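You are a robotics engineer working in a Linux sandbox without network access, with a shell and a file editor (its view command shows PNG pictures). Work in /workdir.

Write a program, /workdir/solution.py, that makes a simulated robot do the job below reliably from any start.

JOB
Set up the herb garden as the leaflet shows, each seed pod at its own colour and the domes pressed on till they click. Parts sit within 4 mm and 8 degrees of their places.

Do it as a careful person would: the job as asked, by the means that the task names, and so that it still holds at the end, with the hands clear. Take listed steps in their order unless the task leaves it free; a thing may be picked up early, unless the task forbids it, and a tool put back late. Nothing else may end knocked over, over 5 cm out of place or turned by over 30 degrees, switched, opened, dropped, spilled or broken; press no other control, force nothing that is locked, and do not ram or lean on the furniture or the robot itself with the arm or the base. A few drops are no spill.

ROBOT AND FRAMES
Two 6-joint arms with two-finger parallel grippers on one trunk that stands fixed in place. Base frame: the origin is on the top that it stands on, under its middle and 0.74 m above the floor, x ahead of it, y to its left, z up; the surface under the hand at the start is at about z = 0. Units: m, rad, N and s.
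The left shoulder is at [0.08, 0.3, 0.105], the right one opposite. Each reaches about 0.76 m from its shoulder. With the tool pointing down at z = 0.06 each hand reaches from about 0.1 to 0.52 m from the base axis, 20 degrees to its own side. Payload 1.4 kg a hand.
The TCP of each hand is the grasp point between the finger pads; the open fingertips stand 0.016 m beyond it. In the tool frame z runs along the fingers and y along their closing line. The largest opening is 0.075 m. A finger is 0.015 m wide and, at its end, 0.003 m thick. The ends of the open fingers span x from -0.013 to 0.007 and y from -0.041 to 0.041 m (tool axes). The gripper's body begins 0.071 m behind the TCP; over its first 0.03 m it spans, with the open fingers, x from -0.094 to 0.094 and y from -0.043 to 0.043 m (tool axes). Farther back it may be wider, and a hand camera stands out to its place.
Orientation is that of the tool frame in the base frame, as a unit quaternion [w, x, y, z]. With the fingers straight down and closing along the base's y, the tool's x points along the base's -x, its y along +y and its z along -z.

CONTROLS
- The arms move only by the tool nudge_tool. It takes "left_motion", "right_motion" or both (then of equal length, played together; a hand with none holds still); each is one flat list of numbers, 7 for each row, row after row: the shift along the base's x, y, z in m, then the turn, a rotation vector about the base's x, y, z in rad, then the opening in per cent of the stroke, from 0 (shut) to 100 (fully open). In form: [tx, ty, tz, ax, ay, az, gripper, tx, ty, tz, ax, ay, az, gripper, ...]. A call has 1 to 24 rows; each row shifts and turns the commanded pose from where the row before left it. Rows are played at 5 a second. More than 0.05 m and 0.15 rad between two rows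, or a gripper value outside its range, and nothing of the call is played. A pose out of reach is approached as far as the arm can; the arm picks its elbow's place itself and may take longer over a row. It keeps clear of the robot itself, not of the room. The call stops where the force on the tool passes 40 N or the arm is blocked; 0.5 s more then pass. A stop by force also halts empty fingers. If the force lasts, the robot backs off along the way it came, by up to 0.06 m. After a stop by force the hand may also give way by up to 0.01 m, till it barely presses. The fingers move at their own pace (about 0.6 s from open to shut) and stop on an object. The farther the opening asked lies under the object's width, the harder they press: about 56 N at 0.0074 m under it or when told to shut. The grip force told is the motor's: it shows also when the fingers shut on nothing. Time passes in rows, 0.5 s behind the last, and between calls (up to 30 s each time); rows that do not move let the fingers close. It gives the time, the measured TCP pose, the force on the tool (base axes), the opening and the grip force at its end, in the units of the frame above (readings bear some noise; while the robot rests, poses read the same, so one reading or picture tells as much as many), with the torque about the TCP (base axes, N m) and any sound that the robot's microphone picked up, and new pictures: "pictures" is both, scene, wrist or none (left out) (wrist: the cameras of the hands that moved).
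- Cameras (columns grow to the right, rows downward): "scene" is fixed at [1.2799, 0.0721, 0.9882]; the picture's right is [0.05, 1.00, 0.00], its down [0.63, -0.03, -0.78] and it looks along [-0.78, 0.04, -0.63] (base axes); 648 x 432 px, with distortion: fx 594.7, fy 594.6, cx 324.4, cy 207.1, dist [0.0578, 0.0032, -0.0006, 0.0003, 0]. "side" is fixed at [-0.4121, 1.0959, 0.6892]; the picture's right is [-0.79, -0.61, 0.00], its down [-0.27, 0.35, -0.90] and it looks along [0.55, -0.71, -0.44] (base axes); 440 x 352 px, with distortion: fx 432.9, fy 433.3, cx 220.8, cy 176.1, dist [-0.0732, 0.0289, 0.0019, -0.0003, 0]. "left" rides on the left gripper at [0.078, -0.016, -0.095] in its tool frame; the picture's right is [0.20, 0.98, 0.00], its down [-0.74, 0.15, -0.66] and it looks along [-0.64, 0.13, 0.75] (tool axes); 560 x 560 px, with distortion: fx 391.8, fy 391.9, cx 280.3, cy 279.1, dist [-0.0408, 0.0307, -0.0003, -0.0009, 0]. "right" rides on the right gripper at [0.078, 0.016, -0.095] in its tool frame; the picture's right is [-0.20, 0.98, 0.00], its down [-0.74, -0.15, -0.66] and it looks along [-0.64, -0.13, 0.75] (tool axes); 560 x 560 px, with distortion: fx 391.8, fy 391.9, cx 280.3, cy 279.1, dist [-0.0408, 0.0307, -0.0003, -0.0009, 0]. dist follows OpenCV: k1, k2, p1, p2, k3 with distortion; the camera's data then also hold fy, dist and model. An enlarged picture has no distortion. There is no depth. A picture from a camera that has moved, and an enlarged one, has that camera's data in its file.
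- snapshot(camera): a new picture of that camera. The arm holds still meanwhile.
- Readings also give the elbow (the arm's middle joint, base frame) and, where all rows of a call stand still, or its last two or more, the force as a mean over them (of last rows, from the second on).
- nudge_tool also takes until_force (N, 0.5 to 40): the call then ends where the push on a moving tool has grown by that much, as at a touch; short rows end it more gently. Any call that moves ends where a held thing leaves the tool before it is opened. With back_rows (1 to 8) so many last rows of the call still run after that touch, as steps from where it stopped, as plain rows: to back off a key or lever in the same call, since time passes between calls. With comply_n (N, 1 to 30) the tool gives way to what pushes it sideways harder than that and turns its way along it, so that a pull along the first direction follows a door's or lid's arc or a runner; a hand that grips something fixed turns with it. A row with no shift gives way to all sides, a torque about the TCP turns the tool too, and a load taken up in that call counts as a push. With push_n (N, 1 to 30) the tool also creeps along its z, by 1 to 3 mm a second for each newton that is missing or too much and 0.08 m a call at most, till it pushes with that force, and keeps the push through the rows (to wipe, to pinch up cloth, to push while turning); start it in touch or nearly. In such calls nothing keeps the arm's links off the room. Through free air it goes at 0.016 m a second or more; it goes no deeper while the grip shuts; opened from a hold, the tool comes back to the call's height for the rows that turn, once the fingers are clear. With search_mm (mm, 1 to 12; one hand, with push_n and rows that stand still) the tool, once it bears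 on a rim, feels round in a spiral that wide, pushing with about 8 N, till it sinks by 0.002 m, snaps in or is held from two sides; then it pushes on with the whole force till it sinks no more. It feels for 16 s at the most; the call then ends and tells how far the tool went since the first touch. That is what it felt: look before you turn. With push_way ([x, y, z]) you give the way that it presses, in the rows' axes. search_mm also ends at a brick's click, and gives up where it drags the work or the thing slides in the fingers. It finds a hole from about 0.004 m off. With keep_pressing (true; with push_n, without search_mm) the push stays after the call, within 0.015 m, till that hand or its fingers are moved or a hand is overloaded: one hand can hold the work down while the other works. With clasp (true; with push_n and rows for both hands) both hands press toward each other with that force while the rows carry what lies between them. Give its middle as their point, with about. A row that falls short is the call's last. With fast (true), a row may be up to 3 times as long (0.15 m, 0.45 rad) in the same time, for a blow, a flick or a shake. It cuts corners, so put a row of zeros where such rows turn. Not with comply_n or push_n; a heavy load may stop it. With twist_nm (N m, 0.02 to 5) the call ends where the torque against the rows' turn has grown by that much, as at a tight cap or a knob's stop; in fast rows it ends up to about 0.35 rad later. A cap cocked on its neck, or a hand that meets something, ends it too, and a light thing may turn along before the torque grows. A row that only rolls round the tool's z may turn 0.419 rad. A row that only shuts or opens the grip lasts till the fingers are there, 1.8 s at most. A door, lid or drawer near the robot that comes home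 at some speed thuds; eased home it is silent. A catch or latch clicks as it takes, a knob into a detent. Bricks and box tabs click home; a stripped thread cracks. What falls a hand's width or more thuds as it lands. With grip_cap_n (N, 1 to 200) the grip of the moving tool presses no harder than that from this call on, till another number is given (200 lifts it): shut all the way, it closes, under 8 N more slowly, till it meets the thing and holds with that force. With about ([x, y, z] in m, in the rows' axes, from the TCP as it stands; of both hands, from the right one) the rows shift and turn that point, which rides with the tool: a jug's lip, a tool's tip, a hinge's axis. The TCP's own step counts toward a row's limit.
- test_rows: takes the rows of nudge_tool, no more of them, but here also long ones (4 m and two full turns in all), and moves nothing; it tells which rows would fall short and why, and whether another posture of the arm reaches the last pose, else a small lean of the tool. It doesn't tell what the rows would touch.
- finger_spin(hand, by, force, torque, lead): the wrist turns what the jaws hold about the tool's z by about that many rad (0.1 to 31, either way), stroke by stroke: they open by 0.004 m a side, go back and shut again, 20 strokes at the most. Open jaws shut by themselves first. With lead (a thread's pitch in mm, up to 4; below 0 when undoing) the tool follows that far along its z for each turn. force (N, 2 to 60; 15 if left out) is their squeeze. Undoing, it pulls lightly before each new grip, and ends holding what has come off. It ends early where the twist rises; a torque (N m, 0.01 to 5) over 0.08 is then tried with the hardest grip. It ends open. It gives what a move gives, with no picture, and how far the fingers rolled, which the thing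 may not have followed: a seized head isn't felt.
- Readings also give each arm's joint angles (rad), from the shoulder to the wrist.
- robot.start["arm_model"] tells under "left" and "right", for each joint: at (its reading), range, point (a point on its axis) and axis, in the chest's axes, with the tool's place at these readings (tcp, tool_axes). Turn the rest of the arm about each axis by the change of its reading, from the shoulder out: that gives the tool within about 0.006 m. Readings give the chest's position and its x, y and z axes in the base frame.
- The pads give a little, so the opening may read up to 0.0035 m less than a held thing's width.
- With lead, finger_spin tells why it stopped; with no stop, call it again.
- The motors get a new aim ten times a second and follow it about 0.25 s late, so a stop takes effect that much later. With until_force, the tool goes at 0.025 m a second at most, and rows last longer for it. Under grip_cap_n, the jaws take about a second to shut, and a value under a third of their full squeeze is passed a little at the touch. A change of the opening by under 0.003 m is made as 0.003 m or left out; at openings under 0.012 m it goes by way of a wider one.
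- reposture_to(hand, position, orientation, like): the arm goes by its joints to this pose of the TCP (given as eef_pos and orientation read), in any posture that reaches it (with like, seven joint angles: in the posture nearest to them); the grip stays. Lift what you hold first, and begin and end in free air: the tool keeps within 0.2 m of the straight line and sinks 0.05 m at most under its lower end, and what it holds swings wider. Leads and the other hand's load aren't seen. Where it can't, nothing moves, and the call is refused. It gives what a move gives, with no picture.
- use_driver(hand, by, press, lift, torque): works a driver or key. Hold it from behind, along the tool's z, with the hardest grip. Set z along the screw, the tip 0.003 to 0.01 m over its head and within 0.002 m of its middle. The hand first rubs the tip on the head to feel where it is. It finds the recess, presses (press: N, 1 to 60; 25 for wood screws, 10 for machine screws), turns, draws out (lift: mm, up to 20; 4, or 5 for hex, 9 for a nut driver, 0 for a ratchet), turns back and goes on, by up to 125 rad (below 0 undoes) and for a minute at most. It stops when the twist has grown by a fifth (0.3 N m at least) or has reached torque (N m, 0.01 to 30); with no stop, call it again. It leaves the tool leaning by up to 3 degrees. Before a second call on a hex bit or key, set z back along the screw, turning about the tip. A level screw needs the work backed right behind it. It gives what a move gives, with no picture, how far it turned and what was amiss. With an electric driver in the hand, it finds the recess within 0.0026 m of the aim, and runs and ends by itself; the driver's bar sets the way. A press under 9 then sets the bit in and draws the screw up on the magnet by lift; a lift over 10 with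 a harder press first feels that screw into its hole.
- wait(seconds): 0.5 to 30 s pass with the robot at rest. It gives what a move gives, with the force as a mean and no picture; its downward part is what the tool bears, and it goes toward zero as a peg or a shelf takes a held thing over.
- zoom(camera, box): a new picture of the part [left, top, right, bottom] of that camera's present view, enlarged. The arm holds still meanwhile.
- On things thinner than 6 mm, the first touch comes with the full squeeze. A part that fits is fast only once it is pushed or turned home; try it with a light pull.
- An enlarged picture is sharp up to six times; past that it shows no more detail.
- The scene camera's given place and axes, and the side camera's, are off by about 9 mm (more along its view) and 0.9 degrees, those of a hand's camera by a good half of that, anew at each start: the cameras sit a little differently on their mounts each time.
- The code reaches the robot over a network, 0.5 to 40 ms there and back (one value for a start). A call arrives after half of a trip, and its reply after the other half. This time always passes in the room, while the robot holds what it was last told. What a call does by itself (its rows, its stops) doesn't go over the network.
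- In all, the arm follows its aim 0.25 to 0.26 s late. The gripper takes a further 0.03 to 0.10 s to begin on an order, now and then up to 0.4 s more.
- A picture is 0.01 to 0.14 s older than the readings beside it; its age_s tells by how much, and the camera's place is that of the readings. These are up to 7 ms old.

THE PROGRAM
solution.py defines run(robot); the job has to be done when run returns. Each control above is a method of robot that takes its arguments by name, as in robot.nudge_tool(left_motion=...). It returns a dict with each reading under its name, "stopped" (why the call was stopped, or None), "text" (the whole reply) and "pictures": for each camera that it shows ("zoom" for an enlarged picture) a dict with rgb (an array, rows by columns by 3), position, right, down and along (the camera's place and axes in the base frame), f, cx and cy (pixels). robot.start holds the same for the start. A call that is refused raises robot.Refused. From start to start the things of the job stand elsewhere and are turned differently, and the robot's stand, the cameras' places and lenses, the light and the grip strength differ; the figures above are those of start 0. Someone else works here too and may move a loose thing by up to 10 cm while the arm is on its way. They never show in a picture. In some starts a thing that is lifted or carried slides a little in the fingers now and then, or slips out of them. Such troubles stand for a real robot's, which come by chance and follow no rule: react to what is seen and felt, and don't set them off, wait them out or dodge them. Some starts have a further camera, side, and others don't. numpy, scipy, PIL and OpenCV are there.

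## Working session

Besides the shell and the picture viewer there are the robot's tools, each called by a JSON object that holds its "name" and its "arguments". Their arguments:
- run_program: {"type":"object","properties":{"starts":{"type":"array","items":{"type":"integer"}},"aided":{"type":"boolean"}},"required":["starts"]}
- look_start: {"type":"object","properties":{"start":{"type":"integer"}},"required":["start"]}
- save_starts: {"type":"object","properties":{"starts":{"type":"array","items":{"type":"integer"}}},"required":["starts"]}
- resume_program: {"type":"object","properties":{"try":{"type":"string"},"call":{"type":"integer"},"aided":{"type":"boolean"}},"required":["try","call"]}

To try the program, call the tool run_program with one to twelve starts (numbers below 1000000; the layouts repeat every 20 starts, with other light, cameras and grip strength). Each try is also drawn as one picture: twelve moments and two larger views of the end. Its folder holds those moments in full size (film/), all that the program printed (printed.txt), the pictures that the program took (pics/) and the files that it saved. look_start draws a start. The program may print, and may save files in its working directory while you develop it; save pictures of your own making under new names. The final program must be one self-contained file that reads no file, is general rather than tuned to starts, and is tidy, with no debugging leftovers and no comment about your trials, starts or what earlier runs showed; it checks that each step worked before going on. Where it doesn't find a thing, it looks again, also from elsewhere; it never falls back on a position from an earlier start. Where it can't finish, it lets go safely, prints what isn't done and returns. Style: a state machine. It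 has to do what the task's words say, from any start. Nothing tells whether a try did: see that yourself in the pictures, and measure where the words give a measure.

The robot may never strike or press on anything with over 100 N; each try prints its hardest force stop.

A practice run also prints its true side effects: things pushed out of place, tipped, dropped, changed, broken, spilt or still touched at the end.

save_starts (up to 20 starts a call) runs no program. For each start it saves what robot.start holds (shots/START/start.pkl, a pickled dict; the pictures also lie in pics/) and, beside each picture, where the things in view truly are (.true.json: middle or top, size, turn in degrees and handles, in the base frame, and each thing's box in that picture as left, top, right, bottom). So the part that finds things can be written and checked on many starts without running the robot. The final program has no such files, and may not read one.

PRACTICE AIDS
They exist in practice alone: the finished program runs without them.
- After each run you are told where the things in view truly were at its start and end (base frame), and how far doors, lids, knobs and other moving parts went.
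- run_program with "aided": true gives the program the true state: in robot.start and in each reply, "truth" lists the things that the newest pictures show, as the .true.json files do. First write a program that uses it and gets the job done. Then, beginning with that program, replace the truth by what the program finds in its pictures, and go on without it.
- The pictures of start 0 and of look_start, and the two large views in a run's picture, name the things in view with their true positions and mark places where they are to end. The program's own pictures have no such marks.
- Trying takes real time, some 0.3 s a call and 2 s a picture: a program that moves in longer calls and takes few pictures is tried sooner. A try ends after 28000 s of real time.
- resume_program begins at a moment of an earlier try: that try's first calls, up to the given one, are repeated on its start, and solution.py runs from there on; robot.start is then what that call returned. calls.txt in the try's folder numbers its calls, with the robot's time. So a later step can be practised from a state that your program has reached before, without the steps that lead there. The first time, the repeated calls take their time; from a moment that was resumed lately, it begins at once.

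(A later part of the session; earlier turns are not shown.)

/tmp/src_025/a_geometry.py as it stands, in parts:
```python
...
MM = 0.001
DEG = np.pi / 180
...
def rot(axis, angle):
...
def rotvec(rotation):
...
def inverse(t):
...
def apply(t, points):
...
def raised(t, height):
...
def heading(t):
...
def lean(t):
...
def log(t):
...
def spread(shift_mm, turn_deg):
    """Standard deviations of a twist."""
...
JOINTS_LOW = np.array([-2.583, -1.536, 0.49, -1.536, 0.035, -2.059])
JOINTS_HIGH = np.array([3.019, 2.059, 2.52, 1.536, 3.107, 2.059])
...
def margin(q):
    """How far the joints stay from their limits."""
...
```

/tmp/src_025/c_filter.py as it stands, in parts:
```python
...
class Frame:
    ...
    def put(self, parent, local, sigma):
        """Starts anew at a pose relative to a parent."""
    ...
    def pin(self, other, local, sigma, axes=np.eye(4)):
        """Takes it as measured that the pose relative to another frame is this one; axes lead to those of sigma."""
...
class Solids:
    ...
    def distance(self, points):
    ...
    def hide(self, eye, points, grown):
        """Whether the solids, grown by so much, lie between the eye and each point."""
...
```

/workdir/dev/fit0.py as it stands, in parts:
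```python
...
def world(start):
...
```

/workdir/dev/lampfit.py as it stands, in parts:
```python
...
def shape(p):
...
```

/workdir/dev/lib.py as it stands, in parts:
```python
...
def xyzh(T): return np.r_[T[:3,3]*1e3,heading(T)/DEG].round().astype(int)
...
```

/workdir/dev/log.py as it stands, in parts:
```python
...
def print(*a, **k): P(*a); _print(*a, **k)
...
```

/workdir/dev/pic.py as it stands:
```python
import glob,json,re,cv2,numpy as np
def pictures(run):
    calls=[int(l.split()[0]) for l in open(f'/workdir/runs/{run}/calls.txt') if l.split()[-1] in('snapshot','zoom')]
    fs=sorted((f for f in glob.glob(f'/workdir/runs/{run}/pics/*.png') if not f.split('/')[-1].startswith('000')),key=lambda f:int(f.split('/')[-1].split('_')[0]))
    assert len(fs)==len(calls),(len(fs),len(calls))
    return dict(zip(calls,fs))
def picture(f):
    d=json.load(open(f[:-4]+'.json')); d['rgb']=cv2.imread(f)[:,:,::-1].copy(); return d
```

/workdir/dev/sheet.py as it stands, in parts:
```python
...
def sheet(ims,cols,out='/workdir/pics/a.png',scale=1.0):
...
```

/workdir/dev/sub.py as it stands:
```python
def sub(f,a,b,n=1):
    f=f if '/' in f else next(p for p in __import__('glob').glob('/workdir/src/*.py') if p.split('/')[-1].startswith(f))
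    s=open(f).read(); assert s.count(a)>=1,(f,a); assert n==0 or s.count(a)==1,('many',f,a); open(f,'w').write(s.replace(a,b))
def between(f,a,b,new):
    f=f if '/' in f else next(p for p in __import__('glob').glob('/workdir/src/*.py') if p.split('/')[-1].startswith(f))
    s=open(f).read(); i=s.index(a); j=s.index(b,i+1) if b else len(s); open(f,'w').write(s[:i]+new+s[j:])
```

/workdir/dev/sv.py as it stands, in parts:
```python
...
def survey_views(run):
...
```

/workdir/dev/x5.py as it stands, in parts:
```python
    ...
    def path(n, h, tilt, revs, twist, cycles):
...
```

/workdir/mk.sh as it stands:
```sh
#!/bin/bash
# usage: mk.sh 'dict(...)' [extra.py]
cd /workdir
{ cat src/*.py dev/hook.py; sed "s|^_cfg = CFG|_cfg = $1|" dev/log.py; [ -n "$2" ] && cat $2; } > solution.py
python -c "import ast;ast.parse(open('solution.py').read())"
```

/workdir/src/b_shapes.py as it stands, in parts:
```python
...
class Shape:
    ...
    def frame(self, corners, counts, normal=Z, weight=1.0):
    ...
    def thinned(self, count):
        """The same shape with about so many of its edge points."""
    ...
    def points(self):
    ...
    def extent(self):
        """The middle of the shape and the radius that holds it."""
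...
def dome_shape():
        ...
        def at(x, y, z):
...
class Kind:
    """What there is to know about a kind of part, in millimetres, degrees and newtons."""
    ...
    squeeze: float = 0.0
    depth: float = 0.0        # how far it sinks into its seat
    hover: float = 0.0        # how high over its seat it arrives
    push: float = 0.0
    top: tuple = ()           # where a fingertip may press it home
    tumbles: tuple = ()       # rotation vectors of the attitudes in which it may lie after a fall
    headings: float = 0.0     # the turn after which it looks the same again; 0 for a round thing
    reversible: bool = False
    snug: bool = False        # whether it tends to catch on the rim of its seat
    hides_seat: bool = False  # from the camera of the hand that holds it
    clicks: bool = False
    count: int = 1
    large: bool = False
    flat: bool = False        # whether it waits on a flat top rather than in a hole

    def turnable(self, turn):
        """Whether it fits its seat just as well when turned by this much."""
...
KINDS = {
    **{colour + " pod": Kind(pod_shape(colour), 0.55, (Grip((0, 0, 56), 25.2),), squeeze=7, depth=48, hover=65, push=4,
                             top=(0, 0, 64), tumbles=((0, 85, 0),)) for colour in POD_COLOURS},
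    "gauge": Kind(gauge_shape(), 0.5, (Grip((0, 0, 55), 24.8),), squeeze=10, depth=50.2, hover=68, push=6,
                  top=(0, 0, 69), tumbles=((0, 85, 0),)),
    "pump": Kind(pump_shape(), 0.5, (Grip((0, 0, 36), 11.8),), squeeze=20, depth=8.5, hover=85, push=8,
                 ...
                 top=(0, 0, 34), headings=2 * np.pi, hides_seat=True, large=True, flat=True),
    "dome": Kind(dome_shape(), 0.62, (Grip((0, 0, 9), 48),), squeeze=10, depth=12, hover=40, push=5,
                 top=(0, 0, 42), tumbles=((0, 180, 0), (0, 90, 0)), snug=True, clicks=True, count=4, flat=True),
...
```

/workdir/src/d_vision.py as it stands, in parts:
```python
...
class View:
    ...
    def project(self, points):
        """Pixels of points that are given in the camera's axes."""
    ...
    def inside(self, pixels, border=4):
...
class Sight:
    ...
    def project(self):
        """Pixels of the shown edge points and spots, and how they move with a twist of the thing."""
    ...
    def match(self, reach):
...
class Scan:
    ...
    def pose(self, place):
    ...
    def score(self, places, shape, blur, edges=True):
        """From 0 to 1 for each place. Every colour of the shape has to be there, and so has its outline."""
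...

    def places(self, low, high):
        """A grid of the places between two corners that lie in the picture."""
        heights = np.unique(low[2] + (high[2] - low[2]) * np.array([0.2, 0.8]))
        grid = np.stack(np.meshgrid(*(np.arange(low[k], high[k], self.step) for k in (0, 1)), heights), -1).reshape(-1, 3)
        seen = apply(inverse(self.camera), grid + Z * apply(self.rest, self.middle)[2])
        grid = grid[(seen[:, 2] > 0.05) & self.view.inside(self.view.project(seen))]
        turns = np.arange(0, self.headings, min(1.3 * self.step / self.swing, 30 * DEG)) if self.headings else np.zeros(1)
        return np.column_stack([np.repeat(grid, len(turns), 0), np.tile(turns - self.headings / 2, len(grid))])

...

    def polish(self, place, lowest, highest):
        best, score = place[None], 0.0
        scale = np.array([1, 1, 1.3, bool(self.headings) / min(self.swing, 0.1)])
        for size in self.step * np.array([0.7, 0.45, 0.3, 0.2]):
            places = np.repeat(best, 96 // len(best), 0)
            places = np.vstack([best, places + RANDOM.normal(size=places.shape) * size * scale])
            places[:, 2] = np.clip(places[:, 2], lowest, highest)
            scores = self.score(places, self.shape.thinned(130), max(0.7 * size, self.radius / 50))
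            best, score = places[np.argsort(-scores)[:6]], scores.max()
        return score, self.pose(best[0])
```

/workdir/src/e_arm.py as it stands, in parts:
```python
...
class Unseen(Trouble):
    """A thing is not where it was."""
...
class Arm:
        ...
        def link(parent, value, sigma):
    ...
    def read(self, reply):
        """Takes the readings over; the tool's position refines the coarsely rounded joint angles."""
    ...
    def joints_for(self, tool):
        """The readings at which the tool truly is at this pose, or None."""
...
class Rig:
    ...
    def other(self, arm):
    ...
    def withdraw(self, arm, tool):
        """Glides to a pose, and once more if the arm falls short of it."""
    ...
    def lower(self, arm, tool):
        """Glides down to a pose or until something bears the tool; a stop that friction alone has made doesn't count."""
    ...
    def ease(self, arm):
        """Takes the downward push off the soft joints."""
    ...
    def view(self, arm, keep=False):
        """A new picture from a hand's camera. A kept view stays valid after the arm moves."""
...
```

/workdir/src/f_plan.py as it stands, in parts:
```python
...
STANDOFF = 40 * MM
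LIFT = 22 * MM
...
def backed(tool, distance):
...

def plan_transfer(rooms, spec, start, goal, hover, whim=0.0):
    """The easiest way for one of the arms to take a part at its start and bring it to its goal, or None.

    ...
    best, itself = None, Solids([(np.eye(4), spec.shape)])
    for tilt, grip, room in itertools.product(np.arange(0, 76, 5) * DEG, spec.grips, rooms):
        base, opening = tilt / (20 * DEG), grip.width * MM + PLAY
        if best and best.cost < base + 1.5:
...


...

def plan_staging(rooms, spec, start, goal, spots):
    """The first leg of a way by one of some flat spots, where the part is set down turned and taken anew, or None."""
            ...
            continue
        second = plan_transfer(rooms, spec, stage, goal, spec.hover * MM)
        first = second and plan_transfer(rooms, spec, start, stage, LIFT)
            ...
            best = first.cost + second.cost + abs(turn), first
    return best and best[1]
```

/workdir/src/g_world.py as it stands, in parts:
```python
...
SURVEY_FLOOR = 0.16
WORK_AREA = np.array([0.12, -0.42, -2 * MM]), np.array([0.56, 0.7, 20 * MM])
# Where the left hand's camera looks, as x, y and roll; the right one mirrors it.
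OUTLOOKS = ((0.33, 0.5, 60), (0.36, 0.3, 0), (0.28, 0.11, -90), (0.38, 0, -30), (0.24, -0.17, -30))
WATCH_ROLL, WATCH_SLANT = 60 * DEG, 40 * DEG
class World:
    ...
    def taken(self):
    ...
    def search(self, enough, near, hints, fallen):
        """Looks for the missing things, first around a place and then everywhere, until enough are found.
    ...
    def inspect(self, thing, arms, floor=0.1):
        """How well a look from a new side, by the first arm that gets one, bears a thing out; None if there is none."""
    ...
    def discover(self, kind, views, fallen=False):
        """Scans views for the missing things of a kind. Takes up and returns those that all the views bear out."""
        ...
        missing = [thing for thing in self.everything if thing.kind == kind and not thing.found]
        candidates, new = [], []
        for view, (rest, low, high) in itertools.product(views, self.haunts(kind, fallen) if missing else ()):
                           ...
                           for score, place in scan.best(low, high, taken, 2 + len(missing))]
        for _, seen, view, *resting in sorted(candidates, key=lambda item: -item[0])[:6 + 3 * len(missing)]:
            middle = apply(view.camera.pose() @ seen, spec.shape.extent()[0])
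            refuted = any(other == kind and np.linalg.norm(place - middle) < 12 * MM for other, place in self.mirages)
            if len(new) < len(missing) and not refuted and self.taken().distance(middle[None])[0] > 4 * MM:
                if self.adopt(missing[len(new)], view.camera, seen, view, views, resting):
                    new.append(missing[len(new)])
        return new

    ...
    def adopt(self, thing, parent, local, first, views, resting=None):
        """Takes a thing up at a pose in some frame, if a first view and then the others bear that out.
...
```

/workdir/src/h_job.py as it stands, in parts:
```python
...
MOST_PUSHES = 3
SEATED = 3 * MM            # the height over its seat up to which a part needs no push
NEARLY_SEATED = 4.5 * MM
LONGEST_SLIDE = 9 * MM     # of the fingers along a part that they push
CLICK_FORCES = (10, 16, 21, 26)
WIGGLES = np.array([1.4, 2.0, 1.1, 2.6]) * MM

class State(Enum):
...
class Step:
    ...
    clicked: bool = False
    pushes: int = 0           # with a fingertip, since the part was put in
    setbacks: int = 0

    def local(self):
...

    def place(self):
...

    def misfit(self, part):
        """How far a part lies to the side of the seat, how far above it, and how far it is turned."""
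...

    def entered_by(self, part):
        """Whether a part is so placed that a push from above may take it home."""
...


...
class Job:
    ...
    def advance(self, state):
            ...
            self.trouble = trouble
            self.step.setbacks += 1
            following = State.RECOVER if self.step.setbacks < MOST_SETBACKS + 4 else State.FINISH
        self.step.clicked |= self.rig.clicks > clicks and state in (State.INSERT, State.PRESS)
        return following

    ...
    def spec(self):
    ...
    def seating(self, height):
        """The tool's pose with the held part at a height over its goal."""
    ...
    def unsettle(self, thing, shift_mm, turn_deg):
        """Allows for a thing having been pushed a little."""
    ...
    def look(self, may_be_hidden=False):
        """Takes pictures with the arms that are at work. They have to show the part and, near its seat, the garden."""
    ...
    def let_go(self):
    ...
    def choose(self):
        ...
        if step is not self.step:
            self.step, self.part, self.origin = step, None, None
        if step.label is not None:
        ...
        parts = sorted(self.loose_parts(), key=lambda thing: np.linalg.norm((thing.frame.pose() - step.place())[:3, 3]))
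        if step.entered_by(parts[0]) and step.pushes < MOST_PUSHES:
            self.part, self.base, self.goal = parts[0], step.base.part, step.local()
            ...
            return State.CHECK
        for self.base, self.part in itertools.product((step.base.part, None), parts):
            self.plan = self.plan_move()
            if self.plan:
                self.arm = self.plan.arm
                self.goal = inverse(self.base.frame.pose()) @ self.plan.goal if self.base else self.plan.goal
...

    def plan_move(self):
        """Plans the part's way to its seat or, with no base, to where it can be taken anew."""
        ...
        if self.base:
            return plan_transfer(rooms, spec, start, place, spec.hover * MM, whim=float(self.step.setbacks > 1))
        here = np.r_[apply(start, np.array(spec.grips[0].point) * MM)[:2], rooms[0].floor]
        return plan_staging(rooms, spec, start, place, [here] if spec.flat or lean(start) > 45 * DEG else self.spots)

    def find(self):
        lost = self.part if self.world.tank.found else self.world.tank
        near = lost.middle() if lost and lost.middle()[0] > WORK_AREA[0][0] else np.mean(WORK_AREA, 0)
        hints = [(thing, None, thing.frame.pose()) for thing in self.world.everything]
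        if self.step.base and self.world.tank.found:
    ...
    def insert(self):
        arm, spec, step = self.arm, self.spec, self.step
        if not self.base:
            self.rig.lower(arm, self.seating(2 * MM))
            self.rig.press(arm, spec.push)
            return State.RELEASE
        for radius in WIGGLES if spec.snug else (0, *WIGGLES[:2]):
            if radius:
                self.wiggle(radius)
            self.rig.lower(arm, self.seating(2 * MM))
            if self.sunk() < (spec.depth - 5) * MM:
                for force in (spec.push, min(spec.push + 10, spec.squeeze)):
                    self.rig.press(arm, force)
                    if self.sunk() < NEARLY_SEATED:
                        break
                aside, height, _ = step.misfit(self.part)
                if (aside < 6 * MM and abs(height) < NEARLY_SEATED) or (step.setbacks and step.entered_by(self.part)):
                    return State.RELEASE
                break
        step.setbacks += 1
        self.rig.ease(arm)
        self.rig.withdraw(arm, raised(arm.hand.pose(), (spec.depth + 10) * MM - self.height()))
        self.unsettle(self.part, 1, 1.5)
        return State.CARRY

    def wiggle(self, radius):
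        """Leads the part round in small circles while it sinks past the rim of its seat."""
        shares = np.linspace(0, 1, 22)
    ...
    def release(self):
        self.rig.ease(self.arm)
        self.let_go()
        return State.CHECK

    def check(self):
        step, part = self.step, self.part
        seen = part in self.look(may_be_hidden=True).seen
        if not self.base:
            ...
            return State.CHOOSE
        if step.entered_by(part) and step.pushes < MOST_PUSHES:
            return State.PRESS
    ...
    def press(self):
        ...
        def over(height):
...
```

```bash
cd /workdir; grep -H "^plan.*(0, 0, \(77\|58\))" runs/02[3-6]*/log.txt | sed 's/runs.//; s/.log.txt//' | cut -c1-140; cat > dev/p1.py <<'E'
exec(open('/workdir/dev/lib.py').read())
for f in ('j0731','j0744'):
    job,state,n=pickle.load(open(f'/workdir/runs/026_start18/{f}_CHOOSE.pkl','rb'))
    part=job.part; start=part.frame.pose(); print(f,xyzh(start),rotvec(start[:3,:3])/DEG, xyzh(job.step.place()))
    for arm in job.rig.arms:
        room=job.world.room(arm,part,part.points()[:,2].min())
        p=plan_transfer([room],job.spec,start,job.step.place(),.058)
        if p:
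            t=start@p.tool; g=p.goal@p.tool
            print(arm.name,round(p.cost,1),p.grip.point,p.grip.width,'tilt',round(np.arccos(-t[2,2])/DEG),[ (arm.joints_for(x)/DEG).round() for x in (t,backed(t,STANDOFF),raised(t,LIFT))],[round(margin(arm.joints_for(x)),2) for x in (t,backed(t,STANDOFF),raised(t,LIFT),g,backed(g,STANDOFF),raised(g,.058))])
print(JOINTS_LOW/DEG,JOINTS_HIGH/DEG)
E
python dev/p1.py | sed 's/np.float[0-9]*//g; s/array//g'
```

```text
025_start15:plan right cost 5.6 tilt 50 az 89>91 (0, 0, 58) from [ 460. -230. 5.]
025_start16:plan right STAGE cost 3.3 tilt 25 az -1>-1 (0, 0, 77) from [ 456. -237. 4.]
025_start16:plan left cost 3.4 tilt 28 az -0>-4 (0, 0, 77) from [234. -47. 18.]
025_start9:plan left cost 6.3 tilt 65 az -89>-85 (0, 0, 77) from [ 465. -222. 5.]
025_start9:plan left cost 3.1 tilt 27 az 6>5 (0, 0, 77) from [376. 156. 68.]
026_start17:plan right STAGE cost 3.0 tilt 25 az -1>-1 (0, 0, 77) from [ 472. -229. 5.]
026_start17:plan left cost 3.9 tilt 33 az -0>1 (0, 0, 77) from [ 243. -106. 19.]
026_start18:plan right STAGE cost 3.0 tilt 25 az 0>0 (0, 0, 77) from [ 462. -231. 5.]
026_start18:plan right STAGE cost 3.1 tilt 27 az 2>2 (0, 0, 77) from [ 465. -232. 8.]
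026_start18:plan left cost 3.8 tilt 31 az 3>-7 (0, 0, 77) from [ 239. -109. 18.]
026_start18:plan right cost 7.1 tilt 55 az 100>83 (0, 0, 77) from [ 234. -106. 17.]
026_start18:plan left cost 4.5 tilt 23 az -92>-8 (0, 0, 77) from [270. 8. 19.]
j0731 [ 239 -109   18    2] [-1.1 -5.7  1.9] [426 151  66  -7]
left 3.8 (0, 0, 77) 24 tilt 31 [([ 73.,  32.,  66.,  73., 118.,  74.]), ([ 76.,  32.,  57.,  82., 119.,  77.]), ([ 73.,  32.,  60.,  78., 118.,  74.])] [(0.27), (0.1), (0.17), (0.47), (0.33), (0.21)]
right 5.9 (0, 0, 77) 14 tilt 54 [([ 25., -30., 140.,  37.,  44., -57.]), ([ 15., -30., 134.,  54.,  40., -70.]), ([ 25., -30., 135.,  43.,  44., -57.])] [(0.07), (0.18), (0.16), (0.58), (0.65), (0.19)]
j0744 [ 234 -106   17    5] [ 0.3 -3.3  5.2] [426 151  66  -7]
right 5.7 (0, 0, 77) 14 tilt 55 [([ 23., -25., 138.,  42.,  40., -63.]), ([ 13., -24., 131.,  60.,  36., -78.]), ([ 23., -26., 133.,  47.,  39., -63.])] [(0.11), (0.23), (0.2), (0.58), (0.65), (0.19)]
[-148.   -88.    28.1  -88.     2.  -118. ] [173.  118.  144.4  88.  178.  118. ]
```

```bash
cd /workdir; python - <<'E'
import glob,re,collections
d=collections.defaultdict(list)
for f in glob.glob('runs/02[456]*/log.txt'):
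    L=open(f).read().split('\n')
    for a,b in zip(L,L[1:]):
        m=re.match(r'plan (\w+) (STAGE )?cost (\S+) tilt (\d+)',a)
        if m: d[(b.split()[-1],m[1],m[2] or '')].append((int(m[4]),float(m[3])))
for k,v in sorted(d.items()): print(k,len(v),'tilt',min(v)[0],max(v)[0],'cost',min(c for t,c in v),max(c for t,c in v))
E
cat > dev/p2.py <<'E'
exec(open('/workdir/dev/lib.py').read())
job,state,n=pickle.load(open(f'/workdir/runs/026_start18/j0698_CHOOSE.pkl','rb'))
part=job.part; spec=job.spec; start=part.frame.pose(); goal=job.step.place(); print([(s*1e3).round() for s in job.spots])
rooms=[job.world.room(arm,part,part.points()[:,2].min()) for arm in job.rig.arms]
middle=apply(start,np.array(spec.grips[0].point)*MM); lowest=apply(start,spec.shape.points())[:,2].min()
for y in (-.042,-.104):
  for turn in np.arange(-180,180,30)*DEG:
    stage=pose((.235,y,.017))@pose(rotation=rot(Z,turn))@pose(-np.r_[middle[:2],lowest])@start
    s=plan_transfer(rooms,spec,stage,goal,.058); f=plan_transfer(rooms,spec,start,stage,LIFT)
    d=lambda p,at: p and (p.arm.name,round(p.cost,1),round(np.arccos(-(at@p.tool)[2,2])/DEG),p.grip.width,round(min(margin(p.arm.joints_for(x)) for x in (at@p.tool,backed(at@p.tool,STANDOFF))),2))
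    if turn>=-90*DEG-.01 and turn<90*DEG: print(y,round(turn/DEG),d(f,start),d(s,stage))
E
python dev/p2.py | sed 's/np.float[0-9]*//g; s/array//g'
```

```text
('deck', 'left', '') 10 tilt 0 10 cost 2.2 3.0
('dome', 'left', '') 27 tilt 0 29 cost 2.0 3.7
('dome', 'right', '') 9 tilt 10 41 cost 2.5 12.1
('gauge', 'left', '') 4 tilt 12 40 cost 2.6 3.9
('gauge', 'right', '') 10 tilt 20 29 cost 3.4 4.1
('lamp', 'left', '') 6 tilt 21 30 cost 4.5 5.6
('lamp', 'left', 'STAGE ') 5 tilt 0 1 cost 3.5 4.5
('pod', 'left', '') 29 tilt 9 30 cost 2.9 3.7
('pod', 'right', '') 9 tilt 25 30 cost 3.5 4.0
('post', 'left', '') 6 tilt 23 65 cost 3.1 6.3
('post', 'right', '') 2 tilt 50 55 cost 5.6 7.1
('post', 'right', 'STAGE ') 4 tilt 25 27 cost 3.0 3.3
('pot', 'left', '') 22 tilt 9 25 cost 2.5 3.0
('pot', 'right', '') 20 tilt 20 45 cost 2.7 6.0
('pump', 'left', '') 11 tilt 19 30 cost 3.0 3.5
('pump', 'right', '') 1 tilt 34 34 cost 4.0 4.0
[([ 234., -104.,   17.]), ([ 234., -166.,   17.]), ([ 235., -228.,   17.])]
-0.042 -90 ('right', (2.9), 27, 24, (0.64)) ('left', (3.1), 27, 24, (0.52))
-0.042 -60 ('right', (3.3), 27, 24, (0.64)) ('left', (2.8), 27, 24, (0.61))
-0.042 -30 ('right', (4.2), 29, 14, (0.07)) ('left', (3.1), 27, 24, (0.51))
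-0.042 0 ('right', (3.5), 27, 24, (0.64)) ('left', (3.4), 27, 24, (0.25))
-0.042 30 ('right', (2.9), 27, 24, (0.64)) ('right', (5.3), 54, 14, (0.32))
-0.042 60 ('right', (2.7), 27, 24, (0.64)) ('left', (3.3), 23, 24, (0.29))
-0.104 -90 ('right', (3.0), 27, 24, (0.64)) ('left', (3.0), 27, 24, (0.49))
-0.104 -60 ('right', (3.5), 27, 24, (0.64)) ('left', (2.9), 27, 24, (0.57))
-0.104 -30 ('right', (3.6), 27, 24, (0.64)) ('left', (3.1), 27, 24, (0.43))
-0.104 0 ('right', (3.1), 27, 24, (0.64)) ('left', (3.8), 27, 24, (0.11))
-0.104 30 ('right', (2.8), 27, 24, (0.64)) None
-0.104 60 ('right', (2.8), 27, 24, (0.64)) ('left', (3.3), 23, 24, (0.22))
```

```bash
cd /workdir; python - <<'E'
import glob,re,collections
d=collections.Counter()
for f in glob.glob('runs/02[3456]*/log.txt'):
    st=''
    for l in open(f):
        m=re.match(r'([A-Z]+) n=\d+ t=\d+ ?(.*)',l)
        if m: st=m[1]+' '+m[2].split('!!')[0].strip().split(' ')[-1]
        m=re.search(r'(push_n=\d+)?.*heard:? (\S+( \S+)?)',l)
        if m: d[st,m[2].replace(' F',''),(re.search(r'push_n=\d+',l) or [''])[0]]+=1
for k,v in sorted(d.items()): print(k,v)
E
grep -n "INSERT.*dome" -A14 runs/026_start0/log.txt | cut -c1-150 | head -60
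```

```text
('PRESS dome', 'snap', 'push_n=10') 5
('PRESS dome', 'snap', 'push_n=16') 20
('PRESS dome', 'snap', 'push_n=21') 4
335:INSERT n=455 t=767 dome
336-#457 until_=12 F [ 2 -1 8] w 45.5 g 8 z 111.9
337-@458 tank:73/3 dome:94/9 hand [-0.7 0.2 1.8 0.2 0.5 0.1] seat [ 0.3 -0.3 8.8 -0.3 -0.5 -0.1]
338-#460 until_=12 !! stopped in row 4 (left hand): the force on the tool changed by as much as was asked; the commanded pose now lies on the row's li
339-@462 tank:77/3 dome:86/9 hand [-0.8 0.1 1.2 -0.6 0.3 0.1] seat [-2.6 1.7 11. 0.3 -0.6 0.1]
340-#464 until_=12 F [ 4 -3 7] w 45.5 g 9 z 111.1
341-@465 tank:75/3 dome:92/9 hand [-0.7 0.1 0.7 0.1 0.4 0.1] seat [ 0.8 -0.6 8.7 -1. 0.6 0.1]
342-#467 until_=12 !! stopped in row 3 (left hand): the force on the tool changed by as much as was asked; the commanded pose now lies on the row's li
343-@469 tank:73/3 dome:82/8 hand [ 0.6 -0.4 -2.1 -0.6 -1.1 0.1] seat [ 0.3 0.1 9.2 -0.2 -0.9 0.3]
344-CARRY n=470 t=798 dome
345-ALIGN n=471 t=799 dome
346-@472 tank:71/4 dome:87/9 hand [-0.3 0.1 -0.5 0.6 0.6 0.1] seat [-0.5 -1.5 35.2 1.7 1.9 -0.1]
347-settle [0.7 1.6]
348-@475 tank:75/4 dome:89/9 hand [-0.5 0.2 -0.3 0.8 0.7 0.1] seat [ 1.6 1.2 39.2 0.4 0.1 0.4]
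349-@477 tank:73/3 dome:91/9 hand [-0.6 0.2 -0.2 0.8 0.8 0.1] seat [-0.1 -1. 17.6 -0. 0.4 0.1]
350:INSERT n=477 t=805 dome
351-#479 until_=12 F [ 3 -2 3] w 45.5 g 9 z 107.4
352-@480 tank:78/3 dome:67/8 hand [-0.8 0.3 -0.5 0.5 0.9 0.1] seat [ 0.3 -0.5 5.9 -0.2 -0.4 -0. ]
353-#481 push_n=5 F [ 4 -1 7] w 45.5 g 8 z 101.4
354-@482 tank:79/3 dome:85/6 hand [-0.8 0.2 -1.1 0.1 1.2 0.1] seat [ 0.4 -0.4 0.7 0.1 -0.8 -0.1]
355-RELEASE n=482 t=814 dome
356-CHECK n=485 t=819 dome
357-@486 tank:75/4 dome:88/7 hand [-2.5 0.7 38.5 0.6 1.8 0.3] seat [ 0.1 0.1 2. 0.8 0.2 -0. ]
358-PRESS n=486 t=819 dome
359-#491 grip_c=10 F [ 0 0 -1] w 0.0 g 0 z 166.4
360-@492 tank:74/4 dome:88/8 hand [10.2 -0.8 60.3 0.5 5.6 16.2] seat [ 0.1 0. 1.9 1.3 0.5 -0. ]
361-settle [1.2 1. ]
362-@495 tank:74/5 dome:90/8 hand [10.1 -0.2 42.4 0.5 5.3 15.8] seat [ 0. 0.1 1.9 1.6 0.7 -0. ]
363-#496 until_=12 F [4 0 2] w 0.0 g 1 z 140.5
364-#497 push_n=10 F [ 3 1 12] w 0.0 g 0 z 137.0
--
381:INSERT n=519 t=872 dome
382-#521 until_=12 F [ 4 -2 6] w 45.5 g 9 z 112.5
383-@522 tank:63/4 dome:76/8 hand [-1.3 0.3 -0.3 0.3 -1.7 -0. ] seat [-0. 0.5 8.9 -2.2 -0.9 -0.1]
384-#524 until_=12 F [ 0 -1 7] w 45.5 g 10 z 111.3
385-@525 tank:63/3 dome:87/9 hand [-0.8 0.1 -0.9 -0.6 -3.5 0. ] seat [-0.1 -0.5 9.5 -1.8 -1.5 -0. ]
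386-#527 until_=12 F [3 0 9] w 45.5 g 9 z 109.1
387-@528 tank:62/3 dome:92/9 hand [-0.7 0. -1.8 -0.1 -3.9 0. ] seat [-0.1 -0. 8.7 -1.1 0.4 0.3]
388-#530 until_=12 !! stopped in row 3 (left hand): the force on the tool changed by as much as was asked; the commanded pose now lies on the row's li
389-@532 tank:63/4 dome:93/9 hand [-0.6 0.1 -2.2 0.1 -4. 0. ] seat [-0.1 0.3 9.1 0.2 0.2 0.1]
390-CARRY n=533 t=902 dome
391-ALIGN n=534 t=903 dome
392-@535 tank:70/5 dome:90/9 hand [-1. 0.3 -2. 0.8 -2.7 -0. ] seat [-0.7 -0.4 41.1 1.6 1. -0.1]
393-settle [0.8]
394-@537 tank:70/5 dome:91/9 hand [-1.1 0.3 -2. 0.9 -2.5 -0. ] seat [-1.3 -1. 40. 0. 0. 0.2]
395-@539 tank:64/4 dome:90/9 hand [-1.1 0.4 -2. 1. -2.4 -0. ] seat [-0.1 -1.3 18.6 0.1 0.2 -0.2]
--
400:INSERT n=548 t=921 dome
401-#550 until_=12 F [ 1 -1 8] w 45.5 g 8 z 109.2
402-@551 tank:63/4 dome:92/9 hand [-1.2 0.2 -2.5 0.4 -2.2 -0. ] seat [-0.3 -0.4 8.9 -0.1 -1. -0.1]
403-#553 until_=12 !! stopped in row 3 (left hand): the force on the tool changed by as much as was asked; the commanded pose now lies on the row's li
404-@555 tank:65/4 dome:90/9 hand [-1. 0.2 -3.4 0.3 -2.7 0. ] seat [-0.6 -0.3 8.9 -0.7 0.3 0.1]
405-#557 until_=12 !! stopped in row 3 (left hand): the force on the tool changed by as much as was asked; the commanded pose now lies on the row's li
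406-@559 tank:64/3 dome:91/9 hand [-0.9 0.2 -3.6 0.5 -3. -0. ] seat [-0.4 -0.1 9.1 -0.4 -0.5 0.2]
407-#561 until_=12 !! stopped in row 3 (left hand): the force on the tool changed by as much as was asked; the commanded pose now lies on the row's li
408-@563 tank:65/3 dome:92/9 hand [-0.9 0.2 -3.8 0.3 -3.2 -0. ] seat [-0.5 0. 9.1 -0.2 0.1 0.1]
409-CARRY n=564 t=954 dome
410-ALIGN n=565 t=956 dome
411-@566 tank:71/5 dome:90/9 hand [-0.9 0.2 -3.8 0.3 -3.3 -0. ] seat [ 0.1 -1.6 37.8 0.1 0.1 0.1]
412-RECOVER n=566 t=956 dome !! Unseen ['pot']
```

```bash
cd /workdir; python - <<'E'
import glob,re,collections
for f in sorted(glob.glob('runs/02[567]*/log.txt')):
    st=''; d=collections.defaultdict(list)
    for l in open(f):
        m=re.match(r'([A-Z]+) n=\d+ t=\d+ ?(.*)',l)
        if m: st=(m[1],m[2].split('!!')[0].strip().split(' ')[-1])
        m=re.search(r'grip_c.* w (\S+) g (\d+)',l)
        if m and st and st[0]=='GRASP': d[st[1]].append(m[1]+'/'+m[2])
    print(f[5:-8],' | '.join(k+' '+' '.join(d[k][:4]) for k in ('gauge','pot','pod','dome')))
E
```

```text
025_start0 gauge  | pot  | pod  | dome 
025_start15 gauge 24.1/7 24.1/8 | pot 39.8/10 40.1/8 40.1/9 41.1/6 | pod 23.1/6 23.1/7 22.8/8 23.1/6 | dome 45.2/10 46.6/10 45.2/9 45.6/9
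025_start16 gauge 24.3/7 | pot 40.0/10 40.0/8 40.5/7 39.3/9 | pod 23.0/8 23.0/6 22.7/6 23.2/10 | dome 45.5/10 47.0/11 45.7/10 45.5/10
025_start9 gauge 23.9/11 | pot 39.7/10 39.9/8 40.1/8 41.0/5 | pod 22.4/8 23.0/8 22.6/9 23.4/6 | dome 45.8/7 46.9/10 46.9/10 45.6/9
026_start0 gauge 24.1/14 | pot 39.9/9 39.9/8 40.9/5 40.9/6 | pod 23.1/7 23.4/7 22.7/11 23.4/6 | dome 45.5/8 45.5/9 46.2/10
026_start15 gauge 24.1/14 | pot 40.1/8 39.8/9 40.5/4 41.1/6 | pod 22.8/10 22.8/6 22.8/8 23.8/5 | dome 45.6/9 46.6/10
026_start17 gauge 23.9/12 24.5/13 | pot 40.0/9 39.4/9 40.9/4 39.4/8 | pod 23.2/6 23.2/6 22.9/6 22.9/6 | dome 46.8/10 47.1/8 47.1/10 46.8/10
026_start18 gauge 23.9/12 | pot 40.8/4 40.0/10 40.3/11 39.5/8 | pod 23.1/7 22.9/7 22.6/9 22.9/11 | dome 46.8/8 45.2/10 45.5/8 46.8/9
026_start19 gauge 23.9/13 24.2/7 24.2/11 | pot 40.0/8 40.3/8 39.7/7 40.9/6 | pod 22.9/11 23.2/12 22.9/6 22.9/6 | dome 46.8/11 47.1/11 45.6/9 45.6/10
026_start9 gauge 24.1/14 24.3/7 | pot 39.7/9 39.7/7 40.1/9 41.0/5 | pod 23.0/10 23.2/6 22.8/10 23.2/6 | dome 45.8/9 47.5/6 46.9/10
027_start0 gauge  | pot  | pod  | dome 
027_start15 gauge  | pot  | pod  | dome 
027_start17 gauge  | pot  | pod  | dome 
```

```bash
cd /workdir; cat > /tmp/e1.py <<'E'
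exec(open('/workdir/dev/sub.py').read())
# scan: leave out places that known things take up or hide
between('d','    def places(self, low, high):','    def polish(','''    def places(self, low, high, taken):
        """A grid of the places between two corners that lie in the picture, neither in nor behind the taken solids."""
        heights = np.unique(low[2] + (high[2] - low[2]) * np.array([0.2, 0.8]))
        grid = np.stack(np.meshgrid(*(np.arange(low[k], high[k], self.step) for k in (0, 1)), heights), -1).reshape(-1, 3)
        lift = Z * apply(self.rest, self.middle)[2]
        seen = apply(inverse(self.camera), grid + lift)
        grid = grid[(seen[:, 2] > 0.05) & self.view.inside(self.view.project(seen))]
        if self.radius < 0.1:
            grid = grid[~taken.hide(self.camera[:3, 3], grid + lift, 2 * MM)]
        turns = np.arange(0, self.headings, min(1.3 * self.step / self.swing, 30 * DEG)) if self.headings else np.zeros(1)
        return np.column_stack([np.repeat(grid, len(turns), 0), np.tile(turns - self.headings / 2, len(grid))])

    def best(self, low, high, taken, count):
        """The most likely poses between two corners, with their scores."""
        places, step, seeds = self.places(low, high, taken), self.step, []
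        if not len(places):
            return []
        rough = self.score(places, self.shape.thinned(20), step, edges=not len(self.shape.spots))
        places = places[np.argsort(-rough)[:2500]]
        places = places[np.argsort(-self.score(places, self.shape.thinned(70), 0.6 * step))]
        while len(places) and len(seeds) < count:
            seeds.append(places[0])
            places = places[np.linalg.norm((places - places[0]) * [1, 1, 0, self.swing], axis=1) > 3.5 * step]
        return [self.polish(seed, low[2], high[2]) for seed in seeds]

''')
sub('g','np.array([0.56, 0.7, 20 * MM])','np.array([0.53, 0.7, 20 * MM])')
sub('g','''        for _, seen, view, *resting in sorted(candidates, key=lambda item: -item[0])[:6 + 3 * len(missing)]:
            middle = apply(view.camera.pose() @ seen, spec.shape.extent()[0])
            refuted = any(other == kind and np.linalg.norm(place - middle) < 12 * MM for other, place in self.mirages)
            if len(new) < len(missing) and not refuted and self.taken().distance(middle[None])[0] > 4 * MM:
                if self.adopt(missing[len(new)], view.camera, seen, view, views, resting):
                    new.append(missing[len(new)])
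''','''        for _, seen, view, *resting in sorted(candidates, key=lambda item: -item[0]):
            middle = apply(view.camera.pose() @ seen, spec.shape.extent()[0])
            refuted = any(other == kind and np.linalg.norm(place - middle) < 12 * MM for other, place in self.mirages)
            if len(new) < len(missing) and tries and not refuted and self.taken().distance(middle[None])[0] > 4 * MM:
                tries -= 1
                if self.adopt(missing[len(new)], view.camera, seen, view, views, resting):
                    new.append(missing[len(new)])
''')
sub('g','candidates, new = [], []','candidates, new, tries = [], [], 6 + 2 * len(missing)')
sub('b','Kind(dome_shape(), 0.62,','Kind(dome_shape(), 0.7,')
E
python /tmp/e1.py; cat > dev/sv2.py <<'E'
exec(open('/workdir/dev/sv.py').read().split("if __name__")[0])
import collections
for run in sys.argv[1:]:
    w,views=survey_views(run); t0=time.time()
    for kind in KINDS: w.discover(kind,views)
    odd=[f"{t.kind}{xyzh(t.frame.pose())}" for t in w.things if not KINDS[t.kind].large and min(abs(t.frame.pose()[0,3]-x) for x in {'dome':(.235,),'pot':(.385,)}.get(t.kind,(.309,) if 'pod' in t.kind else (.463,)))>.014]
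    print(run,'%.0fs'%(time.time()-t0),len(w.things),'missing',[t.kind for t in w.everything if not t.found],'odd',odd,flush=True)
E
nproc; ls -d runs/02[3-7]* | sed 's/runs.//' | xargs -P 4 -n 1 python dev/sv2.py
```

```text
2
025_start16 51s 18 missing [] odd []
025_start0 59s 18 missing [] odd []
025_start9 62s 18 missing [] odd []
025_start15 63s 18 missing [] odd []
026_start0 65s 18 missing [] odd []
026_start15 60s 18 missing [] odd []
026_start17 63s 17 missing ['dome'] odd []
026_start18 64s 18 missing [] odd []
026_start19 36s 17 missing ['dome'] odd []
026_start9 34s 18 missing [] odd []Traceback (most recent call last):
  File "/workdir/dev/sv2.py", line 4, in <module>
    w,views=survey_views(run); t0=time.time()
            ~~~~~~~~~~~~^^^^^
  File "<string>", line 9, in survey_views
AttributeError: 'NoneType' object has no attribute 'group'
Traceback (most recent call last):
  File "/workdir/dev/sv2.py", line 4, in <module>
    w,views=survey_views(run); t0=time.time()
            ~~~~~~~~~~~~^^^^^
  File "<string>", line 9, in survey_views
AttributeError: 'NoneType' object has no attribute 'group'
Traceback (most recent call last):
  File "/workdir/dev/sv2.py", line 4, in <module>
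    w,views=survey_views(run); t0=time.time()
            ~~~~~~~~~~~~^^^^^
  File "<string>", line 9, in survey_views
AttributeError: 'NoneType' object has no attribute 'group'
Traceback (most recent call last):
  File "/workdir/dev/sv2.py", line 4, in <module>
    w,views=survey_views(run); t0=time.time()
            ~~~~~~~~~~~~^^^^^
  File "<string>", line 9, in survey_views
AttributeError: 'NoneType' object has no attribute 'group'
Traceback (most recent call last):
  File "/workdir/dev/sv2.py", line 4, in <module>
    w,views=survey_views(run); t0=time.time()
            ~~~~~~~~~~~~^^^^^
  File "<string>", line 9, in survey_views
AttributeError: 'NoneType' object has no attribute 'group'
Traceback (most recent call last):
  File "/workdir/dev/sv2.py", line 4, in <module>
    w,views=survey_views(run); t0=time.time()
            ~~~~~~~~~~~~^^^^^
  File "<string>", line 9, in survey_views
AttributeError: 'NoneType' object has no attribute 'group'
Traceback (most recent call last):
  File "/workdir/dev/sv2.py", line 4, in <module>
    w,views=survey_views(run); t0=time.time()
            ~~~~~~~~~~~~^^^^^
  File "<string>", line 9, in survey_views
AttributeError: 'NoneType' object has no attribute 'group'
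Traceback (most recent call last):
  File "/workdir/dev/sv2.py", line 4, in <module>
    w,views=survey_views(run); t0=time.time()
            ~~~~~~~~~~~~^^^^^
  File "<string>", line 9, in survey_views
AttributeError: 'NoneType' object has no attribute 'group'
Traceback (most recent call last):
  File "/workdir/dev/sv2.py", line 4, in <module>
    w,views=survey_views(run); t0=time.time()
            ~~~~~~~~~~~~^^^^^
  File "<string>", line 9, in survey_views
AttributeError: 'NoneType' object has no attribute 'group'
Traceback (most recent call last):
  File "/workdir/dev/sv2.py", line 4, in <module>
    w,views=survey_views(run); t0=time.time()
            ~~~~~~~~~~~~^^^^^
  File "<string>", line 9, in survey_views
AttributeError: 'NoneType' object has no attribute 'group'
```

```bash
cd /workdir; for r in 026_start17 026_start19; do python dev/d1.py $r | sed 's/np.float[0-9]*//g' | grep -A1 "^l20\|^r28" ; done;  python - <<'E'
import sys; sys.path.insert(0,'/workdir/dev')
from pic import pictures, picture
from sheet import sheet
import cv2
ims=[]
for r in ('026_start17','026_start19'):
  p=pictures(r); ns=[n for n in p if n<36][2:]
  for n in (ns[4],ns[6],ns[7]):
    im=picture(p[n])['rgb'][::-1,::-1].copy(); cv2.putText(im,str(n),(5,20),0,.6,(255,255,0),2); ims.append(im)
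sheet(ims[:12],3,scale=.8)
E
```

```text
l20 0.2s [((0.49), 240, -168, 16), ((0.54), 239, -104, 19), ((0.42), 458, -153, 0), ((0.46), 239, -230, 15), ((0.38), 457, -307, 0), ((0.39), 443, -290, 13)]
     true [((0.38), 242, -44, 15), ((0.54), 240, -104, 17), ((0.49), 239, -165, 18), ((0.45), 241, -234, 11)]
--
r28 0.2s [((0.54), 239, -166, 18), ((0.52), 239, -229, 17), ((0.55), 239, -104, 20), ((0.39), 441, -274, 1), ((0.41), 435, -35, 8), ((0.32), 537, -8, 20)]
     true [((0.43), 242, -43, 13), ((0.55), 239, -104, 20), ((0.54), 239, -166, 18), ((0.52), 238, -228, 19)]
```

View /workdir/pics/a.png

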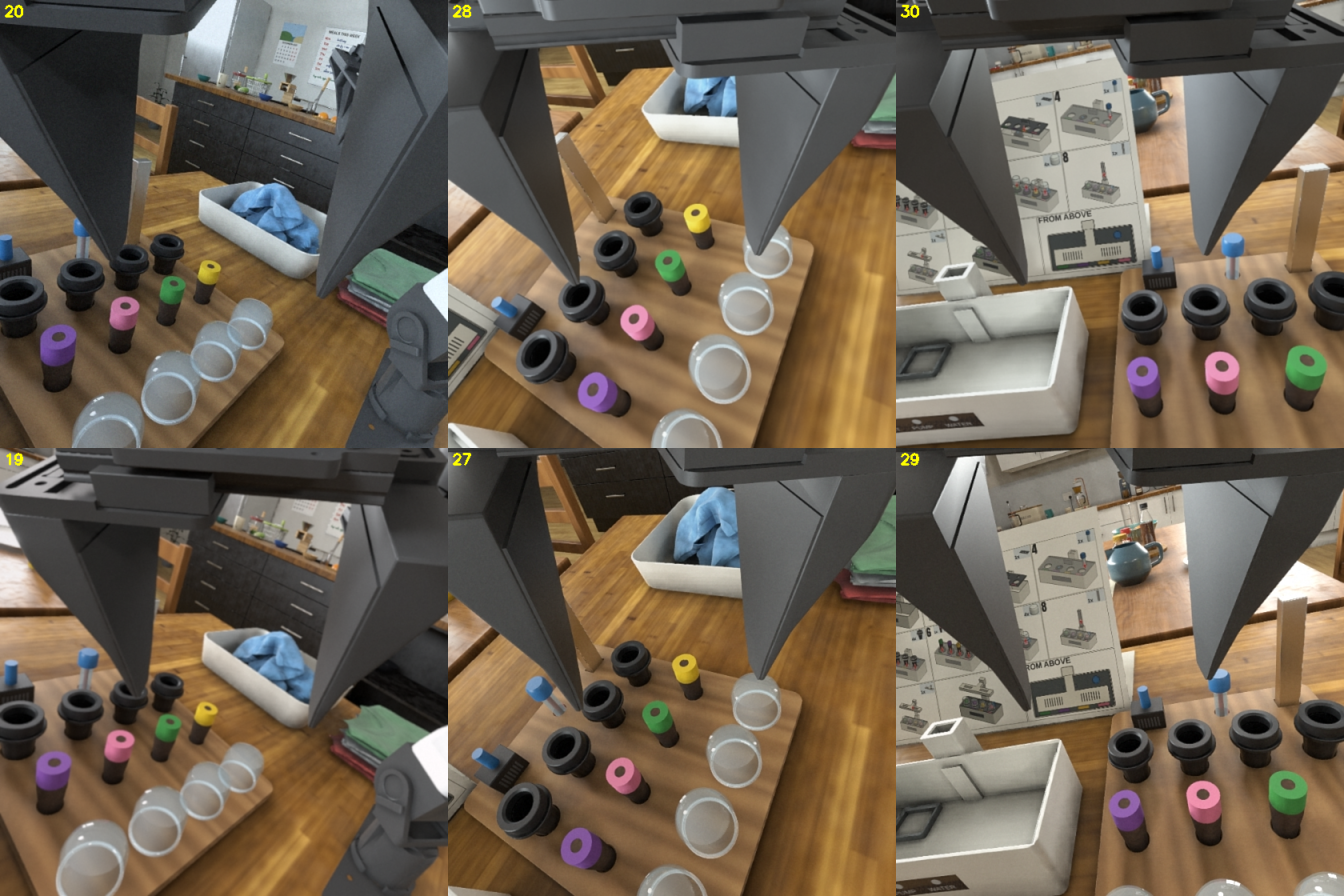

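```bash
cd /workdir; cat > /tmp/e2.py <<'E'
exec(open('/workdir/dev/sub.py').read())
sub('g','(0.38, 0, -30), (0.24, -0.17, -30))','(0.38, 0, -30), (0.24, -0.02, -30), (0.24, -0.17, -30))')
# planning: gentle tilts first
sub('f','def plan_transfer(rooms, spec, start, goal, hover, whim=0.0):','def plan_transfer(rooms, spec, start, goal, hover, steepest, whim=0.0):')
sub('f','np.arange(0, 76, 5) * DEG, spec.grips','np.arange(0, steepest + DEG, 5 * DEG), spec.grips')
sub('f','def plan_staging(rooms, spec, start, goal, spots):','def plan_staging(rooms, spec, start, goal, spots, steepest):')
between('f','        second = plan_transfer(rooms, spec, stage','    return best and','''        second = plan_transfer(rooms, spec, stage, goal, spec.hover * MM, steepest)
        first = second and plan_transfer(rooms, spec, start, stage, LIFT, steepest)
        cost = first.cost + second.cost + abs(turn) * (1 if spec.large else 0.2) if first else np.inf
        if cost < (best[0] if best else np.inf):
            best = cost, first
''')
sub('h','''        for self.base, self.part in itertools.product((step.base.part, None), parts):
            self.plan = self.plan_move()
            if self.plan:
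''','''        for steepest, self.base, self.part in itertools.product(TILTS, (step.base.part, None), parts):
            self.plan = self.plan_move(steepest)
            if self.plan:
''')
sub('h','def plan_move(self):','def plan_move(self, steepest):')
sub('h','spec.hover * MM, whim=','spec.hover * MM, steepest, whim=')
sub('h','''        return plan_staging(rooms, spec, start, place, [here] if spec.flat or lean(start) > 45 * DEG else self.spots)
''','''        spots = [here] if spec.flat or lean(start) > 45 * DEG else self.spots
        return plan_staging(rooms, spec, start, place, spots, steepest)
''')
sub('h','''CLICK_FORCES =''','''TILTS = (45 * DEG, 75 * DEG)    # of the fingers against a part's axis: the most that is good, and that will do
SET_DOWN_FORCE = 5
CLICK_FORCES =''')
sub('h','np.array([1.4, 2.0, 1.1, 2.6]) * MM','(0, 1.4 * MM, 2 * MM)')
sub('h','''    pushes: int = 0 ''','''    staged: bool = False      # whether it has been set down on the way
    pushes: int = 0 ''')
sub('h','self.step, self.part, self.origin = step, None, None','self.step, self.part, self.origin, self.trouble = step, None, None, None')
between('h','''        lost = self.part if self.world.tank.found''','''        hints = [''','''        lost = [thing.middle() for thing in (self.world.tank, self.part, *self.world.everything)
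                if thing and not thing.found and thing.kind in ("tank", self.step.kind)]
        near = next(place for place in (*lost, *self.spots, np.mean(WORK_AREA, 0)) if place[0] > WORK_AREA[0][0])
''')
between('h','''        if not self.base:
            self.rig.lower(arm, self.seating(2 * MM))''','''        step.setbacks += 1
        self.rig.ease(arm)''','''        if not self.base:
            self.rig.lower(arm, self.seating(2 * MM))
            self.rig.press(arm, SET_DOWN_FORCE)
            step.setbacks += step.staged
            step.staged = True
            return State.RELEASE
        for radius in WIGGLES:
            if radius:
                self.wiggle(radius)
            self.rig.lower(arm, self.seating(2 * MM))
            height = self.sunk()
            if spec.snug and height < (spec.depth - 1) * MM and step.misfit(self.part)[0] < 1.5 * MM:
                self.rig.press(arm, spec.push)
                self.sunk()
                return State.RELEASE
            if height < (spec.depth - 5) * MM:
                for force in (spec.push, min(spec.push + 10, spec.squeeze)):
                    self.rig.press(arm, force)
                    if self.sunk() < NEARLY_SEATED:
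                        break
                aside, height, _ = step.misfit(self.part)
                if (aside < 12 * MM and abs(height) < NEARLY_SEATED) or (step.setbacks and step.entered_by(self.part)):
                    return State.RELEASE
                break
''')
sub('h','''        self.let_go()
        return State.CHECK
''','''        self.let_go()
        if not self.base:
            self.unsettle(self.part, 1, 3)
            self.part.frame.pin(None, self.goal, spread(99, (1, 1, 99)), pose(rotation=self.goal[:3, :3]))
        return State.CHECK
''')
between('h','''        seen = part in self.look(may_be_hidden=True).seen''','''        if step.entered_by(part) and step.pushes <''','''        if self.base and step.clicked:
            part.frame.put(self.base.frame, step.local(), spread(0.7, (1, 1, 0)))
        seen = part in self.look(may_be_hidden=True).seen
        if not self.base:
            return State.CHOOSE
        if not seen or not step.entered_by(part) or (self.height() > SEATED and not self.spec.clicks):
            self.unsettle(part, 1.5, 2)
            seen |= bool(self.world.inspect(part, (self.arm, self.rig.other(self.arm))))
        if not seen:
            raise Unseen(part)
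        low = self.height() < (NEARLY_SEATED if step.pushes else SEATED)
        if step.clicked or (step.entered_by(part) and low and (step.pushes == MOST_PUSHES or not self.spec.clicks)):
            step.part = part
            seated = step.local() @ pose(rotation=rot(Z, heading(part.frame.link.value)))
            part.frame.pin(self.base.frame, seated, spread((2, 2, 0.5), (1, 1, 99)))
            return State.CHOOSE
''')
sub('h','''        self.step.clicked |= self.rig.clicks > clicks and state in (State.INSERT, State.PRESS)
''','''        self.step.clicked |= self.spec.clicks and self.rig.clicks > clicks and state in (State.INSERT, State.PRESS)
''')
sub('h','''                break
        self.rig.ease(arm)
        self.rig.withdraw(arm, raised(arm.hand.pose(), 25 * MM))
''','''                break
        sunk = np.clip((over(0) - arm.hand.pose())[2, 3] - ARM_GIVE, 0, max(self.height(), 0))
        part.frame.link.value = raised(part.frame.link.value, -sunk)
        self.rig.ease(arm)
        self.rig.withdraw(arm, raised(arm.hand.pose(), 25 * MM))
''')
sub('h','TILTS = (','ARM_GIVE = 3 * MM          # by which the readings overstate how deep a fingertip has pushed\nTILTS = (')
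sub('b','# whether it tends to catch on the rim of its seat','# whether it may stick just inside the rim of its seat')
E
python /tmp/e2.py && ./mk.sh "dict(draw=1,save=('CHOOSE',),limit=8)"; grep -n "MOST_SETBACKS\b" src/h_job.py | head
```

```text
4:MOST_SETBACKS = 10
106:            following = State.RECOVER if self.step.setbacks < MOST_SETBACKS + 4 else State.FINISH
191:        if step is None or step.setbacks >= MOST_SETBACKS:
288:        if self.base and (not reachable or self.step.setbacks >= MOST_SETBACKS):
```

```bash
cd /workdir; cat > /tmp/e3.py <<'E'
exec(open('/workdir/dev/sub.py').read())
sub('h','''        if self.base and step.clicked:
            part.frame.put(self.base.frame, step.local(), spread(0.7, (1, 1, 0)))
''','''        if step.clicked:
            step.part = part
            part.frame.put(self.base.frame, step.local(), spread(0.7, (1, 1, 0)))
            return State.CHOOSE
''')
sub('h','if step.clicked or (step.entered_by(part) and low and (step.pushes == MOST_PUSHES or not self.spec.clicks)):','if step.entered_by(part) and low and (step.pushes == MOST_PUSHES or not self.spec.clicks):')
sub('h','if step.entered_by(parts[0]) and step.pushes < MOST_PUSHES:','if step.entered_by(parts[0]) and (step.pushes < MOST_PUSHES or step.clicked):')
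sub('h','self.step.clicked |= self.spec.clicks and self.rig.clicks > clicks and state in (State.INSERT, State.PRESS)','''if self.rig.clicks > clicks and self.spec.clicks and self.base and state in (State.INSERT, State.PRESS):
            self.step.clicked = True''')
E
python /tmp/e3.py && ./mk.sh "dict(draw=1,save=('CHOOSE',),limit=8)"; df -h /workdir | tail -1; du -sh runs
```

```text
/dev/vda        252G  5.0G   77G   7% /
3.3G	runs
```

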